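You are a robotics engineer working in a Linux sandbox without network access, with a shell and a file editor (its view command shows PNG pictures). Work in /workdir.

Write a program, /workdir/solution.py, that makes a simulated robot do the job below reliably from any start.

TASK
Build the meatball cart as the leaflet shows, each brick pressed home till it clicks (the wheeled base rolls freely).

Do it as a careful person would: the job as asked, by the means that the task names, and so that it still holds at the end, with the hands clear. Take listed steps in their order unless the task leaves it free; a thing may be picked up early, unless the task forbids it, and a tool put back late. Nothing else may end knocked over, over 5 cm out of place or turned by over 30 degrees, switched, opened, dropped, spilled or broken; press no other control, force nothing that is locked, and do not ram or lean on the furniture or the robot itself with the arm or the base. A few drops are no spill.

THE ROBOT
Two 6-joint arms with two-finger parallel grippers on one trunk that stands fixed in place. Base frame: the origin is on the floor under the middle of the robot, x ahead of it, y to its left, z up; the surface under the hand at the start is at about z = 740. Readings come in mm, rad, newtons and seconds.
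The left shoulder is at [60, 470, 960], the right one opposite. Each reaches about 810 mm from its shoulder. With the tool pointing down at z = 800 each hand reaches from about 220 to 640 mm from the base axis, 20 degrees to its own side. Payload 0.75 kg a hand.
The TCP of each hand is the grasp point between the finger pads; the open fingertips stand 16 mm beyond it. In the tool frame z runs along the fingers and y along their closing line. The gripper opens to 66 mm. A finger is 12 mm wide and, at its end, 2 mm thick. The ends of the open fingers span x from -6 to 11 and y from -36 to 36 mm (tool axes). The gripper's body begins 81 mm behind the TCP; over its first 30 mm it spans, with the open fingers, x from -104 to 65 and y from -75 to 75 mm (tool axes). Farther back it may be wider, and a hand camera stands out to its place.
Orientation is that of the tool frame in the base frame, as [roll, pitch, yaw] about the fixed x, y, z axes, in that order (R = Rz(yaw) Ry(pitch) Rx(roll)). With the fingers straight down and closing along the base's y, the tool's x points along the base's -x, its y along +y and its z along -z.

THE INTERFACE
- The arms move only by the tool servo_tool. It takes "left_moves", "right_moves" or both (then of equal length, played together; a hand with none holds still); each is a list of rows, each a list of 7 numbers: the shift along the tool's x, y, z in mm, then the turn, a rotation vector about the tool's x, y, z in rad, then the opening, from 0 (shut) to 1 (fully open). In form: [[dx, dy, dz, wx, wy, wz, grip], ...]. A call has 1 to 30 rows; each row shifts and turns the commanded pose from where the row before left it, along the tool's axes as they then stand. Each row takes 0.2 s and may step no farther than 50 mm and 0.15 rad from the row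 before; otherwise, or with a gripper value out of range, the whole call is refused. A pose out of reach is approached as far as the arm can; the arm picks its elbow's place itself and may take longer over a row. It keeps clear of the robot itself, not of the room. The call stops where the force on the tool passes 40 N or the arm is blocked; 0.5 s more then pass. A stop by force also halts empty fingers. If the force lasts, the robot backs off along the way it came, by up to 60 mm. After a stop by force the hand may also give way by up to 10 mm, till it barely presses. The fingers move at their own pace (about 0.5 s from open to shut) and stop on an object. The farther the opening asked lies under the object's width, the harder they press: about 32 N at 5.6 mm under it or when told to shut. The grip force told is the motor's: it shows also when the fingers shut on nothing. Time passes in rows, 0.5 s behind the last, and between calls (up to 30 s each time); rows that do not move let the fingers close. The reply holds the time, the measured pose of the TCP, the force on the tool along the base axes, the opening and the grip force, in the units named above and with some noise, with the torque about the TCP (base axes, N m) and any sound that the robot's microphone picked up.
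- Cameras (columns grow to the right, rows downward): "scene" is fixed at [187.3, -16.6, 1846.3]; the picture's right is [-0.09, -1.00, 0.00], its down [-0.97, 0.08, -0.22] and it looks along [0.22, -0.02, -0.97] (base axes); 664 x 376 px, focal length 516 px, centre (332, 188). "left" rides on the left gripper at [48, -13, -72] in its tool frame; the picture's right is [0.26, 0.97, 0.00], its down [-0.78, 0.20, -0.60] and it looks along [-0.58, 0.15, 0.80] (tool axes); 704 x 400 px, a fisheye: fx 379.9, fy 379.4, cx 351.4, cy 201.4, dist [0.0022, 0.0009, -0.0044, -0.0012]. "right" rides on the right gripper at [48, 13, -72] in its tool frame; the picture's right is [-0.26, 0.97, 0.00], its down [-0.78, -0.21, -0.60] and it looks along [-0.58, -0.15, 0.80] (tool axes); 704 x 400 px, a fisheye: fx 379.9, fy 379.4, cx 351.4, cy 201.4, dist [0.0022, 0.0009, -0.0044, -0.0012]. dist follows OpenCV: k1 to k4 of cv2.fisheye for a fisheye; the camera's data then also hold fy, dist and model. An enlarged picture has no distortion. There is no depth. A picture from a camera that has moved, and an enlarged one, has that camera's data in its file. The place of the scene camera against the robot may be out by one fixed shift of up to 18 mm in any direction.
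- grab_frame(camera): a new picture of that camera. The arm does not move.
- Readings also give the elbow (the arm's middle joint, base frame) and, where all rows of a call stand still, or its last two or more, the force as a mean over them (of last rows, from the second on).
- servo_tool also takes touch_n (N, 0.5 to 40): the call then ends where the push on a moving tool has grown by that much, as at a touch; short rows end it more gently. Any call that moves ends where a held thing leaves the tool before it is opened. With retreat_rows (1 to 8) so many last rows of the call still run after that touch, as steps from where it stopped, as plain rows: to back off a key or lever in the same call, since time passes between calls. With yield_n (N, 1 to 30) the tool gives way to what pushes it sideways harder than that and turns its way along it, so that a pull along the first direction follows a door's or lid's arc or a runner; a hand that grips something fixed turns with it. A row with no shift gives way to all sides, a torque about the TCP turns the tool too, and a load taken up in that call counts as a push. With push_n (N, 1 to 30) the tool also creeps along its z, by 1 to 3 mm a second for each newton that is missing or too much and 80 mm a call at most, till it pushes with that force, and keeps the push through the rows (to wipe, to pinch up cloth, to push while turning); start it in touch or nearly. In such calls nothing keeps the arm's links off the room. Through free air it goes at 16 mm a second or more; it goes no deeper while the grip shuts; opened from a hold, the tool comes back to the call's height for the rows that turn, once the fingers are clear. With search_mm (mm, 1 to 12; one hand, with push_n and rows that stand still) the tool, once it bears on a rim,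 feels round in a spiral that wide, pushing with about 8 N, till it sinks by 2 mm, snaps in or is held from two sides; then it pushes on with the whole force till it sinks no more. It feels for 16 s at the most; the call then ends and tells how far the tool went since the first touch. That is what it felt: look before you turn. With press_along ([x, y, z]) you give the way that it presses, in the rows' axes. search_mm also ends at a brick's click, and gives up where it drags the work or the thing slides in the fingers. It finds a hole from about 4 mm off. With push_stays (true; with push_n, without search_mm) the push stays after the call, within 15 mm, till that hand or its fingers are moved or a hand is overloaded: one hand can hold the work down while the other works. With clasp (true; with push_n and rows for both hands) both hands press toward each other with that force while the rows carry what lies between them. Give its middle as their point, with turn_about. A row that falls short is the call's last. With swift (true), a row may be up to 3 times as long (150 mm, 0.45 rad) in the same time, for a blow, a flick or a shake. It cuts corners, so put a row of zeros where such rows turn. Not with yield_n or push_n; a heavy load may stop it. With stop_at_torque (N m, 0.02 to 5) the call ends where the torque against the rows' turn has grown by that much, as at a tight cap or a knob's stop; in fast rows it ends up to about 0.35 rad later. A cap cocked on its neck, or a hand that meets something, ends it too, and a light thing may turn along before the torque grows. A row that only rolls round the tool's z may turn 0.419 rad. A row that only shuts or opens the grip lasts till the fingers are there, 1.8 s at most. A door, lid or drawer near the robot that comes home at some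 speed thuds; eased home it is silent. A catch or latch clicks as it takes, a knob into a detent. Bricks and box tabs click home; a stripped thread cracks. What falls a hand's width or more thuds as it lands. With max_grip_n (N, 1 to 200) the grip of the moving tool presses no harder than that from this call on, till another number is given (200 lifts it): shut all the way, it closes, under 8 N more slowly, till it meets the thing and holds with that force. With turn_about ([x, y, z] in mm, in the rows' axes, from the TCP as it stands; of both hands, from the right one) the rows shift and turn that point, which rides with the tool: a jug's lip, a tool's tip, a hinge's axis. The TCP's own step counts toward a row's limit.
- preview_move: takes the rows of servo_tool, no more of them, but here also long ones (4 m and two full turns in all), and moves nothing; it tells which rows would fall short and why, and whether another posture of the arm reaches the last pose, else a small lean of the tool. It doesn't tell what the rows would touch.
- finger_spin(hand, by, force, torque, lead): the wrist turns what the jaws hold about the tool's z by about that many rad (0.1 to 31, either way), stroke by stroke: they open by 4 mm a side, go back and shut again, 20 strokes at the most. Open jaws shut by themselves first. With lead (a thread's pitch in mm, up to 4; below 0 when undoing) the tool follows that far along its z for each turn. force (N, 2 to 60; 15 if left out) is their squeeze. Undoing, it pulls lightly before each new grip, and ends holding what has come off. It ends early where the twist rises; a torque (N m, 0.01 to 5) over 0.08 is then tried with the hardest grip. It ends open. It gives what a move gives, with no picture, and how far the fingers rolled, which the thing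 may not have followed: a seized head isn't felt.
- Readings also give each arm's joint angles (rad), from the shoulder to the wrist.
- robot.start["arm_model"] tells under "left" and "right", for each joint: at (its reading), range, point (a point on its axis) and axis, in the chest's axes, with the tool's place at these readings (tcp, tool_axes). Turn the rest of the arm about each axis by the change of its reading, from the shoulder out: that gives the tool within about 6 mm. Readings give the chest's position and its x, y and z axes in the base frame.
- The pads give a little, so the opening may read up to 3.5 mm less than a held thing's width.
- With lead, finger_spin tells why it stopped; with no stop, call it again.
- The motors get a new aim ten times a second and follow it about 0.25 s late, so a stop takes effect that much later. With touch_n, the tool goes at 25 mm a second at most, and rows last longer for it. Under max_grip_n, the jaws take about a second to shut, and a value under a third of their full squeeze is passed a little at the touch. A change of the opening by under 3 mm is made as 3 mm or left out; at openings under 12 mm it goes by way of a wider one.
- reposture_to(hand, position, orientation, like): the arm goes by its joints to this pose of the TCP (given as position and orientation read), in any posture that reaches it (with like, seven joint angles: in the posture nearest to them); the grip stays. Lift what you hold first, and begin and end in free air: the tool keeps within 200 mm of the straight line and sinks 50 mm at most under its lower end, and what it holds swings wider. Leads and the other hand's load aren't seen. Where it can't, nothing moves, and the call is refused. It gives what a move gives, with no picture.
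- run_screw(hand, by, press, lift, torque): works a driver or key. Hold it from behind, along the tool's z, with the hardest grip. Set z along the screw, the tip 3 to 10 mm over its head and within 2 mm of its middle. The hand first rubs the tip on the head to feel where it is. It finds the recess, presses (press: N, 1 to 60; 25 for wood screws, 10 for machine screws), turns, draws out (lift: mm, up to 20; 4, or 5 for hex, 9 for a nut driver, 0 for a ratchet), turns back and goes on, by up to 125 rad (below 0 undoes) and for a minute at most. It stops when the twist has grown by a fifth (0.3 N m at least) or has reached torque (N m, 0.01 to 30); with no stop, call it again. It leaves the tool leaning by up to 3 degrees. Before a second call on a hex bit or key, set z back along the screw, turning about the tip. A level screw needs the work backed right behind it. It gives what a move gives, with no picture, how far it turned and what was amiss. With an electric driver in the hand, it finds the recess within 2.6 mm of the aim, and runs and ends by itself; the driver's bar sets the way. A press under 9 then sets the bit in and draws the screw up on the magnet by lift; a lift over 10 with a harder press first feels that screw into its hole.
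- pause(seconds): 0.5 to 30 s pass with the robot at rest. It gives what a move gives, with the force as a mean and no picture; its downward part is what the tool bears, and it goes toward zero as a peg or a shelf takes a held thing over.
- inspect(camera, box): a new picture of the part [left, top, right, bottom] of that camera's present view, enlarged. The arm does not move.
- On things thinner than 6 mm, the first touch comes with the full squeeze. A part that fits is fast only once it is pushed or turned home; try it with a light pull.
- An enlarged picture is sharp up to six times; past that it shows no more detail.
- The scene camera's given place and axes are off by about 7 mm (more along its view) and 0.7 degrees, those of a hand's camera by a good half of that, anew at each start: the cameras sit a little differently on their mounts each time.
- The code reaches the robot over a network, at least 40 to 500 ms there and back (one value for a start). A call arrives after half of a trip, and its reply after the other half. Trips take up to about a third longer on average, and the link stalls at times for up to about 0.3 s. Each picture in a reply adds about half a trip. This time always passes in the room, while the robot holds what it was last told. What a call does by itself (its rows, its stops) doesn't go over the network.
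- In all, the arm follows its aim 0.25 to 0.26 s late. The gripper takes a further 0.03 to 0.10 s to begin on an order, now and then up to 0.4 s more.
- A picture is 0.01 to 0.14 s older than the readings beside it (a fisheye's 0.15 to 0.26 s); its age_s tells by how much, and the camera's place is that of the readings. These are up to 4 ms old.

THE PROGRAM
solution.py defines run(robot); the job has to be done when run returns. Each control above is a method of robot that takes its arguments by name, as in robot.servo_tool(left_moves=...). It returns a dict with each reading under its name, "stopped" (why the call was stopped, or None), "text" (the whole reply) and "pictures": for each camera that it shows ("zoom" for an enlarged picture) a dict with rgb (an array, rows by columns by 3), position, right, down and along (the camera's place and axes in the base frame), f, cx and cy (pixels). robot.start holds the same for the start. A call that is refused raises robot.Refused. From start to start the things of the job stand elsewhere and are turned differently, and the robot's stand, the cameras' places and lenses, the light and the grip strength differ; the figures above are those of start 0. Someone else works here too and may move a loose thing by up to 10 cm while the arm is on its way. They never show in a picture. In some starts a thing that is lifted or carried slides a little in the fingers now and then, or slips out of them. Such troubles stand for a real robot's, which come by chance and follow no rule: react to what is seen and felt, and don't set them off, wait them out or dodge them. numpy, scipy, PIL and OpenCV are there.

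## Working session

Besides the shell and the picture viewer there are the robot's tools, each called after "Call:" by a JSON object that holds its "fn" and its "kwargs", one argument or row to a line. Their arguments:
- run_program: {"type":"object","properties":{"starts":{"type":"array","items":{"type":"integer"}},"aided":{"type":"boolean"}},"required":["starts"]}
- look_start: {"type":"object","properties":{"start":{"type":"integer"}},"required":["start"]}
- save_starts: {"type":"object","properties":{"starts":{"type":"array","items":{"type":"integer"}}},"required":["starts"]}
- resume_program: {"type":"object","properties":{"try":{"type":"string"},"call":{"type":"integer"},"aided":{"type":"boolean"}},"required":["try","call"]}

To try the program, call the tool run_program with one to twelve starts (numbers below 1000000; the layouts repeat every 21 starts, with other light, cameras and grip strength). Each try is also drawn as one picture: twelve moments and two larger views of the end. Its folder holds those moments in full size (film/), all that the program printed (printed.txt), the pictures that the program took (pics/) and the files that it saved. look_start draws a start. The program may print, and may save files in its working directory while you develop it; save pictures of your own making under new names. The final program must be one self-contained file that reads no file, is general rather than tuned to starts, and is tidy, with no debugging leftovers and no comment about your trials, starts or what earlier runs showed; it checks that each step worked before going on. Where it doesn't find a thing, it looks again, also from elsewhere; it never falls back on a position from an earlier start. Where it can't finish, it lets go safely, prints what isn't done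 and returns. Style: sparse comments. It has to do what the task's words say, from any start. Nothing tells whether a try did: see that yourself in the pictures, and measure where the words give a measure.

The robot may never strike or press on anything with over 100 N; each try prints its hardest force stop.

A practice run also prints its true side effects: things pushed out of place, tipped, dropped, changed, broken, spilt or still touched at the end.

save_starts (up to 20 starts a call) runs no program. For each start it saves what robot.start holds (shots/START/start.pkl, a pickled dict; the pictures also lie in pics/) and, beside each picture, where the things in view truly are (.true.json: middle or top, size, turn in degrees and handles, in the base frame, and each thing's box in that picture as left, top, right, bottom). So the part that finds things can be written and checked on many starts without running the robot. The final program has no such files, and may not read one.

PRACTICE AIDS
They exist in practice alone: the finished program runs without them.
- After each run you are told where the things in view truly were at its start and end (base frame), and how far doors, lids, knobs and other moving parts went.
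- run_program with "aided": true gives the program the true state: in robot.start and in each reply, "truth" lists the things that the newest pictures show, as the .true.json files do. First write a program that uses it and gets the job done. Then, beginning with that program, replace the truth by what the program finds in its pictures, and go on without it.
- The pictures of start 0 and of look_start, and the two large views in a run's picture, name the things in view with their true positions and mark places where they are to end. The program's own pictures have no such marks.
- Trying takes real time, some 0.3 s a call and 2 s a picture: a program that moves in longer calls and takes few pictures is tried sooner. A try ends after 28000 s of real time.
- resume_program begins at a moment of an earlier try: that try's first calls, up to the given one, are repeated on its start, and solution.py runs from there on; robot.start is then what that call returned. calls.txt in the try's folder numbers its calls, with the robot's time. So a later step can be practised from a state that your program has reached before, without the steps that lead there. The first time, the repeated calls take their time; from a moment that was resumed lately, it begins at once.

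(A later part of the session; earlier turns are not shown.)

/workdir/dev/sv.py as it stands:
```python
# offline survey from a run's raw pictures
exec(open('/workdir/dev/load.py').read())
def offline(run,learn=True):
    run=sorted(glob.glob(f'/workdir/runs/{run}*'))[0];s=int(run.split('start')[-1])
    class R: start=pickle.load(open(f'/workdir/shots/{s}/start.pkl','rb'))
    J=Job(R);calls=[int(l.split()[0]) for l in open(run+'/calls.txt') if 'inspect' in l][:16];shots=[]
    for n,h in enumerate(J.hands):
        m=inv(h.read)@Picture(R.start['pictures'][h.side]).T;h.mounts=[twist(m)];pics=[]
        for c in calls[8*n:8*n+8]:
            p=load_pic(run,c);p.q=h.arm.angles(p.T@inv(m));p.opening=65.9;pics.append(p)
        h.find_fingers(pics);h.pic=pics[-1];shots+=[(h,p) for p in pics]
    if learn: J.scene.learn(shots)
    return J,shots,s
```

```bash
cd /workdir && cat src/8_plan.py
```

```text
# ---------------------------------------------------------------- choosing grips and places

PUSH_REACH = 570.0
NO_WAY = 1e6
TILTS = (0, 0.13, -0.13, 0.28, -0.28, 0.45, -0.45, 0.62, -0.62, 0.76, -0.76, 0.9, -0.9)


class Grasp:
    """The fingertips' pose in a part's frame, the width between them, and how awkward that is."""

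    def __init__(self, T, width, offset=0.0, cost=0.0, spins=False, on_studs=False):
        self.pose, self.width, self.offset, self.spins, self.on_studs = T, width, offset, spins or on_studs, on_studs
        self.tilt = round(np.arctan2(T[2, 0], -T[2, 2]), 2)
        self.cost = cost + 0.3 * abs(offset) + 7 * abs(self.tilt)
        self.gaps = (3.5, 2.5) if on_studs else (7.0, 5.0, 3.5, 2.5)  # how far each finger may stand off before it shuts


def leaning(offset, height, tilt):
    return pose(rot(EY * tilt) @ DOWN, (offset, 0, height))


def faces(kind):
    """The yaws at which the fingers can shut on a part, with its half sizes along and between them."""
    for yaw in np.arange(0, 6.28, np.pi / 8 if kind.form == "round" else np.pi / 2):
        length, side = kind.half if abs(np.cos(yaw)) > 0.5 else kind.half[::-1]
        if side < 32:
            yield yaw, length, side


def body_grasps(kind):
    for yaw, length, side in faces(kind):
        by_lip = kind is SLOPE and side > length
        most = {"round": 2, "slope": 4}.get(kind.form, length - 5)
        overlaps = {BASE: (7,), SLOPE: (13,), WINDOW: (13, 11.3, 6.5)}.get(kind, (13, 9.5, 6.5) if kind.height > PLATE else (13,))
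        for offset, overlap, tilt in itertools.product((0, 2, -2, 4, -4, 6, -6, 12, -12, 20, -20), overlaps, TILTS):
            if abs(offset) <= most:
                height = max(0 if by_lip else kind.height - overlap, 0.8 + 5 * abs(np.sin(tilt)))
                cost = 0.35 * (13 - overlap) + 6 * (side > 30) + 2 * (side > length) + 14 * by_lip
                yield Grasp(flat(0, 0, 0, yaw) @ leaning(offset, height, tilt), 2 * side, offset, cost, kind.form == "round")


def stud_grasps(kind):
    """Across two studs, for a part that lies far out or is hemmed in."""
    studs = np.array([block for block in kind.blocks if block[3] == STUD_R])
    for (a, b), tilt in itertools.product(itertools.permutations(studs[:, :2], 2), TILTS):
        middle, width = (a + b) / 2, round(np.hypot(*(b - a)) + 2 * STUD_R, 1)
        if np.hypot(*middle) < 9 and width < 58:
            offset, frame = np.clip(-8 * tilt, -3.8, 3.8), flat(*middle, kind.height, np.arctan2(*(b - a)[::-1]) + np.pi / 2)
            T = frame @ leaning(offset, 0.5 + 5 * abs(np.sin(tilt)), tilt)
            room = min(block_gaps(apply(T, hand_points(width + 2 * gap)), studs).min() for gap in (1.5, 3.5))
            if room > 0.15:
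                yield Grasp(T, width, offset, 14 + np.hypot(*middle) / 4 + 4 * excess(1.5, room), on_studs=True)


@functools.cache
def grasps(kind):
    return sorted([*body_grasps(kind), *stud_grasps(kind)], key=lambda grasp: grasp.cost)


@functools.cache
def tumbles(kind):
    """Grasps from every side, for a part that has fallen over."""
    found = []
    for (yaw, length, side), angle, depth in itertools.product(faces(kind), np.arange(-31, 32) * np.pi / 32, (3, 0, -3, -6)):
        middle = 2.5 if kind is SLOPE and side > length else kind.height / 2
        T = flat(0, 0, middle, yaw) @ leaning(0, 0, angle) @ shift(z=depth)
        if abs(angle) > 1 or T[2, 3] > 0.8 + 5 * abs(np.sin(angle)):
            found.append(Grasp(T, 2 * side, 0, 4 - depth / 2 + 6 * (side > 30), kind.form == "round"))
    return found


def turns_of(kind):
    return [flat(0, 0, 0, yaw) for yaw in np.arange(0, 6.28, kind.period)]


class Move:
    """A hand takes a part with some grasp and opening, and brings it to a goal."""

    def __init__(self, cost, hand, part, grasp, opening, goal=None):
        self.cost, self.hand, self.part, self.grasp, self.opening, self.goal = cost, hand, part, grasp, opening, goal


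def best(moves):
    return min((move for move in moves if move and move.cost < NO_WAY), key=lambda move: move.cost, default=None)


def distances(points, point):
    return np.linalg.norm((points - point)[..., :2], axis=-1)


def excess(value, limit):
    return np.maximum(value - limit, 0)


def berth(kind):
    """How far from the cart's middle a part has to lie: the late ones are taken beside a tall cart."""
    return 130.0 if kind in (WINDOW, ROOF, RIDGE, SLOPE, LAMP) else 95.0


def headroom(X, opening):
    """How far the hand stays over the table; the fingertips may touch it."""
    points = hand_points(round(min(opening, OPEN), 1))
    heights = apply(X, points)[:, 2] - TABLE
    return heights[points[:, 2] < -20].min() - 5 if heights.min() > -0.5 else -1.0


class Planner:
    def __init__(self, scene):
        self.scene = scene
        self.builder, self.site = None, None

    def room(self, X, opening, blocks):
        """How far the open hand stays from everything at a pose."""
        return min(self.scene.clearance(apply(X, hand_points(round(min(opening, OPEN), 1))), blocks), headroom(X, opening))

    def strain(self, hand, X, reach=REACH):
        """A cost for postures near the arm's limits."""
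        if not (hand.arm.reaches(X, reach) and hand.arm.reaches(shift(z=45) @ X, STRETCH - 5)):
            return NO_WAY
        q = np.abs(hand.arm.joints(X))
        return max(0, hand.arm.extent(X) - 535) / 15 + 0.3 * q[5] + 8 * max(0, q[5] - 2.7) + q[3]

    def take(self, hand, part, grasp, W=None):
        X, opening = (part.pose if W is None else W) @ grasp.pose, None
        cost = self.strain(hand, X) + 10 * abs(X[2, 1]) if X[2, 2] < -0.4 and abs(X[2, 1]) < 0.7 else NO_WAY
        if cost < NO_WAY:
            blocks = self.scene.blocks(part)
            for gap in grasp.gaps:
                opening = min(grasp.width + 2 * gap, OPEN)
                room = self.room(X, opening, blocks)
                if room > min(gap, 4):
                    break
            cost += 0.4 * (7 - gap) + 2.5 * max(0, 3 - room) + NO_WAY * (room < 0.8)
            cost += 8 * self.scene.hides(part, (X @ inv(hand.fingers))[:3, 3] + 10 * EZ, W)
            cost += sum(12 * np.exp(-rows_needed(X, miss, 40, 0.4)) for miss in part.misses)
        return Move(grasp.cost + cost, hand, part, grasp, opening)

    def seat_cost(self, hand, X, width):
        cost = self.strain(hand, X, PUSH_REACH)
        if cost < NO_WAY:
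            room = self.room(X, width + 4, self.scene.blocks())
            cost += 2 * max(0, 3.5 - room) + NO_WAY * (room < 1.0)
        return cost

    def seatings(self, hand, cart, kind, place):
        """The grasps with which a part can be pressed on, each with its cost and the part's pose on the cart."""
        found, blindness = [], {}

        def cost_of(grasp, T):
            cost = self.seat_cost(hand, cart.pose @ T @ grasp.pose, grasp.width)
            yaw = round(yaw_of(T @ grasp.pose @ pose(DOWN)) * 8 / np.pi) % 16
            if cost < NO_WAY and yaw not in blindness:
                blockers = [(finger_shape(grasp.width), hand.fingers), (kind.shape, hand.fingers @ inv(grasp.pose))]
                edges = visible_edges(hand.pic, cart.kind.shape, hand.fingers @ inv(shift(z=8) @ T @ grasp.pose), blockers)
                blindness[yaw] = 8 * np.exp(-(edges[2] <= HOLE).sum() / 100)
            return cost + blindness.get(yaw, 0)

        for grasp in grasps(kind):
            if abs(grasp.tilt) < 0.2 and abs(grasp.offset) < 8 and grasp.cost < 14 and grasp.width < 60:
                cost, T = min(((cost_of(grasp, place @ turn), place @ turn) for turn in turns_of(kind)),
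                              key=lambda option: option[0])
                if cost < NO_WAY:
                    found.append((grasp, cost + 20 * abs(grasp.tilt) + 0.3 * abs(grasp.offset), T))
        return sorted(found, key=lambda option: option[0].cost + option[1])

    def thumb_pose(self, hand, cart, spot):
        """The pose on the cart of shut fingertips that press on a spot, or None."""
        poses = [flat(*spot, yaw) @ pose(DOWN) for yaw in np.arange(4) * np.pi / 2]
        costs = [self.seat_cost(hand, shift(z=STUD_H + 2) @ cart.pose @ T, 0) for T in poses]
        return poses[np.argmin(costs)] if min(costs) < NO_WAY else None

    def direct(self, hand, part, seatings, W=None):
        """The best way to take a part straight to its seat."""
        chosen = Move(NO_WAY, hand, part, None, None)
        for grasp, cost, T in seatings:
            if grasp.cost + cost > chosen.cost:
                break
            move = self.take(hand, part, grasp, W)
            move.cost, move.goal = move.cost + cost, T
            chosen = best([chosen, move]) or chosen
        return chosen

    def takes(self, part):
        """For each hand and lean of the hand, the best ways to take a part."""
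        found = {}
        for hand, grasp in itertools.product(self.scene.hands, grasps(part.kind) + (tumbles(part.kind) if part.astray else [])):
            key = hand, grasp.tilt
            if key not in found or grasp.cost < found[key].cost:
                move = self.take(hand, part, grasp)
                found[key] = best([move, found.get(key, move)]) or move
        return sorted((move for move in found.values() if move.cost < NO_WAY), key=lambda move: move.cost)

    def spots(self):
        """Points on the table, with their distances from its edge and from the leaflet."""
        scene = self.scene
        spots = np.array([(x, y, TABLE) for x in range(150, 760, 10) for y in range(-850, 851, 10)], float)
        spots = spots[scene.inset[cells_of(spots)] > 0]
        return spots, scene.inset[cells_of(spots)], scene.leaflet_gaps(spots)

    def set_down(self, take, rest, spots, costs, blocks, yaws, judge, patience):
        """Completes a move with the best of some spots that the hand can serve; judge adds a cost for what follows."""
        hand, chosen, X = take.hand, None, shift(z=TABLE) @ rest @ take.grasp.pose
        if X[2, 2] > -0.3 or abs(X[2, 1]) > 0.3 or headroom(X, take.grasp.width + 10) < 3:
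            return None
        left = distances(spots, hand.arm.shoulder) < REACH + 5 + 215 * np.hypot(*X[:2, 2])
        while patience >= 0 and left.any():
            n = np.flatnonzero(left)[costs[left].argmin()]
            if costs[n] >= NO_WAY or chosen and take.cost + costs[n] + 1.5 > chosen.cost:
                break
            goals, before = [flat(*spots[n], yaw) @ rest for yaw in yaws(spots[n])], patience
            strains = [self.strain(hand, W @ take.grasp.pose) for W in goals]
            for m in np.argsort(strains)[:3 + 9 * (rest[2, 2] < 0.99)]:
                W = goals[m] @ take.grasp.pose
                if strains[m] < NO_WAY and self.scene.clearance(apply(W, hand_points(round(take.grasp.width + 10, 1))), blocks) > 6:
                    patience -= 1
                    move = copy.copy(take)
                    move.cost, move.goal = take.cost + costs[n] + strains[m] + judge(goals[m]), goals[m]
                    chosen = best([move, chosen or move])
            left &= distances(spots, spots[n]) > (1 if patience < before else 15)
        return chosen

    def transfer(self, part, judge=lambda W: 0.0, avoid=(), takes=None, rests=(np.eye(4),), ignore=()):
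        """A move that brings a part to a free spot within the building hand's reach, or at least nearer to it."""
        spots, inset, leaflet = self.spots()
        size = max(distances(apply(rest, part.kind.corners), 0).max() for rest in rests)
        others = [other for other in self.scene.parts if other is not part and other not in ignore]
        gaps = block_gaps(spots, np.array([other.blocks[0] for other in others]).reshape(-1, 7)).min(1, initial=500) - size
        radius, inner = distances(spots, self.builder.arm.shoulder), 300 if rests[0][2, 2] > 0.5 else 430
        costs = (excess(radius, 520) / 12 + excess(inner, radius) / 10 + excess(45, gaps) / 5 + excess(80, inset - size) / 12
                 + distances(spots, part.pose[:3, 3]) / 200 + NO_WAY * ((gaps < 14) | (inset < size + 20) | (leaflet < size + 30)))
        berths = [self.site] + [other.pose for other in others if other.kind.name == "cart"]
        for W, keep_off in [*((W, berth(part.kind)) for W in berths), *((W, 85) for W in avoid)]:
            spare = distances(spots, W[:3, 3]) - size - keep_off
            costs += excess(40, spare) / 10 + NO_WAY * (spare < 5)
        yaws, blocks = np.arange(12) * np.pi / 6, self.scene.blocks(part, *ignore)
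        return best(self.set_down(take, rest, spots, costs, blocks, lambda spot: yaws, judge, 8)
                    for take in (self.takes(part) if takes is None else takes) for rest in rests)

    def rescue(self, part, takes=None):
        """A move that sets a part upright on the table, or else lays it so that the next move can."""
        takes, kind = self.takes(part) if takes is None else takes, part.kind

        def facing(W):
            return 10 + 10 * W[:2, 2] @ unit((W[:3, 3] - self.builder.arm.shoulder)[:2])

        move = self.transfer(part, takes=takes)
        for angle in (0.15, 0.6, 1.3, np.pi / 2) if kind.height == PLATE else (0.15, np.pi / 2):
            rests = [rest @ turn for rest in kind.sides(angle) for turn in turns_of(kind)]
            move = move or self.transfer(part, facing, takes=takes, rests=rests)
        return move

    def thin_out(self, part, W):
        """A move that takes away a loose part, other than this one, from near a place."""
        neighbours = sorted(self.scene.near(W, 150, part), key=lambda other: apart(other.pose, W))
        return next(filter(None, (self.transfer(other, avoid=[W]) for other in neighbours if other.kind.form != "base")), None)

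    def way_for(self, part):
        """A move that takes away a neighbour of a part that cannot be gripped, or else of the spot that it needs."""
        loose = [other for other in self.scene.parts if other is not part and other.kind.form != "base"]
        wish = self.transfer(part, ignore=loose) if part.kind.form != "base" else None
        return self.thin_out(part, wish.goal if wish else part.pose)

    def in_the_way(self, points):
        """For points on the table, how far inside the cart's berth there each loose part would lie."""
        parts = [part for part in self.scene.parts if part.kind.form != "base"]
        gaps = block_gaps(points, np.array([part.blocks[0] for part in parts]).reshape(-1, 7))
        return parts, np.array([berth(part.kind) for part in parts]) - gaps

    def choose_site(self, base):
        """Picks the hand that will build, and a roomy place where the base points at its shoulder."""
        spots, inset, leaflet = self.spots()
        parts, inside = self.in_the_way(spots)
        crowding = 5 * (inside > 0).sum(1) + (inside + 40).clip(0, 40).sum(1) / 25
        moves = []
        for take in self.takes(base):
            shoulder = take.hand.arm.shoulder
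            radius = distances(spots, shoulder)
            far = sum(distances(part.pose[:3, 3], shoulder) > 560 for part in parts)
            costs = (far + crowding + excess(np.abs(radius - 410), 20) / 10 + excess(180, inset) / 3.5 + excess(200, leaflet) / 12
                     + excess(150, np.abs(spots[:, 1]) + 0.5 * spots[:, 0] - 250) / 15 + distances(spots, base.pose[:3, 3]) / 300
                     + NO_WAY * ((radius > 485) | (inset < 95) | (leaflet < 110)))

            def yaws(spot):
                return np.arctan2(*(spot - shoulder)[1::-1]) + np.array([-0.4, 0.4, np.pi - 0.4, np.pi + 0.4])

            moves.append(self.set_down(take, np.eye(4), spots, costs, np.zeros((0, 7)), yaws, lambda W: 0.0, 4))
        move = best(moves)
        self.builder = move.hand if move else self.scene.hands[int(base.pose[1, 3] < 0)]
        self.site = move.goal if move else base.pose
        return move
```

```bash
cd /workdir && for f in src/*.py; do awk -v f=$(basename $f .py) 'length($0)>120 && $0 !~ /# dbg$/ {print f":"NR":"length($0)":"$0}' $f; done | wc -l; for f in src/*.py; do awk -v f=$(basename $f .py) 'length($0)>120 && $0 !~ /# dbg$/ {print f":"NR":"$0}' $f; done; cat dev/ed.py
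```

```text
37
2_shapes:162:        self.sole = np.vstack([circle(12) * a, 0 * EZ]) if form == "round" else np.array(list(itertools.product(*sole, [0])))
2_shapes:189:        bare = (block_gaps(shape.points, blocks[:1])[:, 0] > 1) | (shape.points[:, 2] < T[2, 3] + 1) | (shape.kinds % FOOT == 0)
3_vision:80:    """A pose in the camera's frame, its covariance, and the share, number and pixels of the edge samples that it meets."""
4_find:87:        """How many pixels have the colour that the cart at a pose gives them; its studs alone look alike all along it."""
4_find:126:        poses = T @ pose_grid([(x, y, 0) + towards * z for x in grid for y in grid for z in depths], np.outer(turns, EZ))
4_find:174:        body = apply(fit.pose, np.vstack([kind.sole + EZ * z for z in (0.5, min(3.8, kind.height), kind.height * (kind is not SLOPE))]))
4_find:177:        fit.match = min(1, 0.2 + share(self.colour[kind.colour], inside)) * min(1, 1.3 - share(self.colour[kind.colour], ring & ~self.taken))
4_find:206:                cells = np.round(((here[:, None] + feet)[..., :2] - field[0, 0, :2]) / 1.25).astype(int).clip(0, len(steps) - 1)
4_find:207:                heights = (floor[cells[..., 0], cells[..., 1]][:, None].astype(np.float32) - (leans @ feet[:, :2].T).astype(np.float32)).max(2)
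5_arm:129:        return pose(turn @ rot((v[3], v[4], 0)) @ DOWN @ rot(EZ * v[5]), self.shoulder * (1, 1, 0) + turn @ (v[1], 0, v[2]))
6_hand:105:            "reposture_to", hand=self.side, position=T[:3, 3].tolist(), like=list(self.reply[self.side + "_joint angles"]),
6_hand:265:        return np.vstack([points, apply(self.hold, np.vstack([self.load.sole, self.load.bulk[0]]))]) if self.load else points
7_scene:236:            return max(fit, *rolled, key=lambda each: view.agreement(kind, each.T) + 3000 * each.support + 300 * (each is fit))
7_scene:317:            near = ((blocks[:, :2] + size > points[:, :2].min(0)) & (blocks[:, :2] - size < points[:, :2].max(0))).all(1)
7_scene:336:                        or not 150 < arm.extent(X) < STRETCH or arm.joints(X)[4] > WRIST_BEND + 0.06 or arm.meets_stand(X)):
8_plan:17:        self.gaps = (3.5, 2.5) if on_studs else (7.0, 5.0, 3.5, 2.5)  # how far each finger may stand off before it shuts
8_plan:36:        overlaps = {BASE: (7,), SLOPE: (13,), WINDOW: (13, 11.3, 6.5)}.get(kind, (13, 9.5, 6.5) if kind.height > PLATE else (13,))
8_plan:41:                yield Grasp(flat(0, 0, 0, yaw) @ leaning(offset, height, tilt), 2 * side, offset, cost, kind.form == "round")
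8_plan:50:            offset, frame = np.clip(-8 * tilt, -3.8, 3.8), flat(*middle, kind.height, np.arctan2(*(b - a)[::-1]) + np.pi / 2)
8_plan:66:    for (yaw, length, side), angle, depth in itertools.product(faces(kind), np.arange(-31, 32) * np.pi / 32, (3, 0, -3, -6)):
8_plan:116:        return min(self.scene.clearance(apply(X, hand_points(round(min(opening, OPEN), 1))), blocks), headroom(X, opening))
8_plan:156:                edges = visible_edges(hand.pic, cart.kind.shape, hand.fingers @ inv(shift(z=8) @ T @ grasp.pose), blockers)
8_plan:188:        for hand, grasp in itertools.product(self.scene.hands, grasps(part.kind) + (tumbles(part.kind) if part.astray else [])):
8_plan:216:                if strains[m] < NO_WAY and self.scene.clearance(apply(W, hand_points(round(take.grasp.width + 10, 1))), blocks) > 6:
8_plan:229:        gaps = block_gaps(spots, np.array([other.blocks[0] for other in others]).reshape(-1, 7)).min(1, initial=500) - size
8_plan:231:        costs = (excess(radius, 520) / 12 + excess(inner, radius) / 10 + excess(45, gaps) / 5 + excess(80, inset - size) / 12
8_plan:232:                 + distances(spots, part.pose[:3, 3]) / 200 + NO_WAY * ((gaps < 14) | (inset < size + 20) | (leaflet < size + 30)))
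8_plan:257:        return next(filter(None, (self.transfer(other, avoid=[W]) for other in neighbours if other.kind.form != "base")), None)
8_plan:281:            costs = (far + crowding + excess(np.abs(radius - 410), 20) / 10 + excess(180, inset) / 3.5 + excess(200, leaflet) / 12
8_plan:282:                     + excess(150, np.abs(spots[:, 1]) + 0.5 * spots[:, 0] - 250) / 15 + distances(spots, base.pose[:3, 3]) / 300
9_job:12:SECOND_LOOKS = lookouts(280, 1050, 0.5, (0.1, -0.33, -0.73, -1.1)) + lookouts(420, 1030, 0.33, (-1.05, -0.68, -0.3, 0.15))
9_job:47:        self.light_push = min(max(16, 8 + 2.6 * self.kind.nx * self.kind.ny), 13 if self.kind is WINDOW else 29 if self.kind.height > PLATE else 22)
9_job:60:        return shift(*way) @ self.cart.pose @ shift(*self.bias - self.aside * (1.5, 0.1, 0)) @ self.place @ inv(self.hand.hold)
9_job:319:            hand.settle(seat.over(seat.gate + 3), np.array([0.5, 0.6, 1.4]) + np.abs(seat.aside), hand.hold, slant=seat.slant)
9_job:335:        if height > seat.gate - 3 > seat.hover or not free and apart(seat.over(height), hand.tips) > 2:  # it is on a neighbour
9_job:373:        """Lifts a part off the studs. Tells if it is on them after all; the cart, which came up too, is then set down."""
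9_job:419:        """Sets the shut fingertips on a spot of the cart. Returns their pose on it, or None if they cannot get there."""
def sub(f,a,b):
    f='/workdir/src/'+f+'.py';s=open(f).read(); assert s.count(a)==1,(f,a,s.count(a)); open(f,'w').write(s.replace(a,b))
def cut(f,a,b,new):
    "replace from the start of a up to (not including) b; b=None: to the end"
    f='/workdir/src/'+f+'.py';s=open(f).read(); assert s.count(a)==1,(f,a,s.count(a));i=s.index(a);j=len(s) if b is None else s.index(b,i+1)
    open(f,'w').write(s[:i]+new+s[j:])
```

```bash
cd /workdir && cat dev/t49.py | head -20; cat dev/t50.py | head -30; ls runs/045_start44/ck* | head -50 | tr '\n' ' '
```

```text
# dry run of the planner: moves are taken as done
import sys
exec(open('/workdir/dev/load.py').read())
os.chdir('/tmp')
class R: pass
LOG=[]
def note(*a): pass
def checkpoint(*a): pass
def dry(J):
    S=J.scene
    def pick(m):
        S.remove(m.part);m.hand.kind=m.part.kind;m.hand.frm=m.part.pose[:2,3]
    def put(h,W):
        S.add(h.kind,W);LOG.append(f'{h.kind.name[:7]}({h.side[0]}){h.frm.round().astype(int)}>{W[:2,3].round().astype(int)}')
    def mount(h,cart,place): J.set_built(cart,J.built+1);LOG.append(f'#{J.built}')
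    J.pick,J.put_down,J.mount=pick,put,mount
    J.confirm=lambda p:setattr(p,'unseen',False);J.recover=lambda:LOG.append('TROUBLE');J.check=lambda:True
if __name__=='__main__':
    J,x=restore(R(),sys.argv[1],int(sys.argv[2]));dry(J)
    try: J.assemble()
# dry runs of the planner from surveyed scenes with some parts moved at random
import sys
_n=__name__;__name__='x'
exec(open('/workdir/dev/sv.py').read());exec(open('/workdir/dev/t49.py').read().split("os.chdir('/tmp')")[1])
os.chdir('/tmp')
for run in sys.argv[1:]:
    J,shots,s=offline(run);S=J.scene;rng=np.random.default_rng(s)
    for _ in range(2):
        p=S.parts[rng.integers(len(S.parts))]
        for _ in range(50):
            W=shift(*rng.uniform(-70,70,2))@p.pose@flat(0,0,0,rng.uniform(-1,1));pts=apply(W,p.kind.sole)
            if block_gaps(pts,S.blocks(p)).min()>8 and S.inset[cells_of(pts)].min()>15: p.pose=W;break
    LOG.clear();dry(J)
    try: J.persist(J.set_up);J.assemble()
    except Stuck as e: print('STUCK',e,*LOG)
    print(run,'moves',sum('>' in l for l in LOG),'troubles',LOG.count('TROUBLE'),'site',J.planner.site[:2,3],round(time.process_time()),flush=True)
runs/045_start44/ck_113.pkl runs/045_start44/ck_137.pkl runs/045_start44/ck_160.pkl runs/045_start44/ck_181.pkl runs/045_start44/ck_187.pkl runs/045_start44/ck_204.pkl runs/045_start44/ck_210.pkl runs/045_start44/ck_245.pkl runs/045_start44/ck_266.pkl runs/045_start44/ck_302.pkl runs/045_start44/ck_309.pkl runs/045_start44/ck_323.pkl runs/045_start44/ck_330.pkl runs/045_start44/ck_392.pkl runs/045_start44/ck_402.pkl runs/045_start44/ck_415.pkl runs/045_start44/ck_438.pkl runs/045_start44/ck_469.pkl runs/045_start44/ck_492.pkl runs/045_start44/ck_528.pkl runs/045_start44/ck_53.pkl runs/045_start44/ck_535.pkl runs/045_start44/ck_560.pkl runs/045_start44/ck_588.pkl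 runs/045_start44/ck_59.pkl runs/045_start44/ck_596.pkl runs/045_start44/ck_618.pkl runs/045_start44/ck_626.pkl runs/045_start44/ck_648.pkl runs/045_start44/ck_655.pkl runs/045_start44/ck_669.pkl runs/045_start44/ck_691.pkl runs/045_start44/ck_715.pkl runs/045_start44/ck_722.pkl runs/045_start44/ck_745.pkl runs/045_start44/ck_76.pkl runs/045_start44/ck_777.pkl runs/045_start44/ck_798.pkl runs/045_start44/ck_805.pkl runs/045_start44/ck_96.pkl 
```

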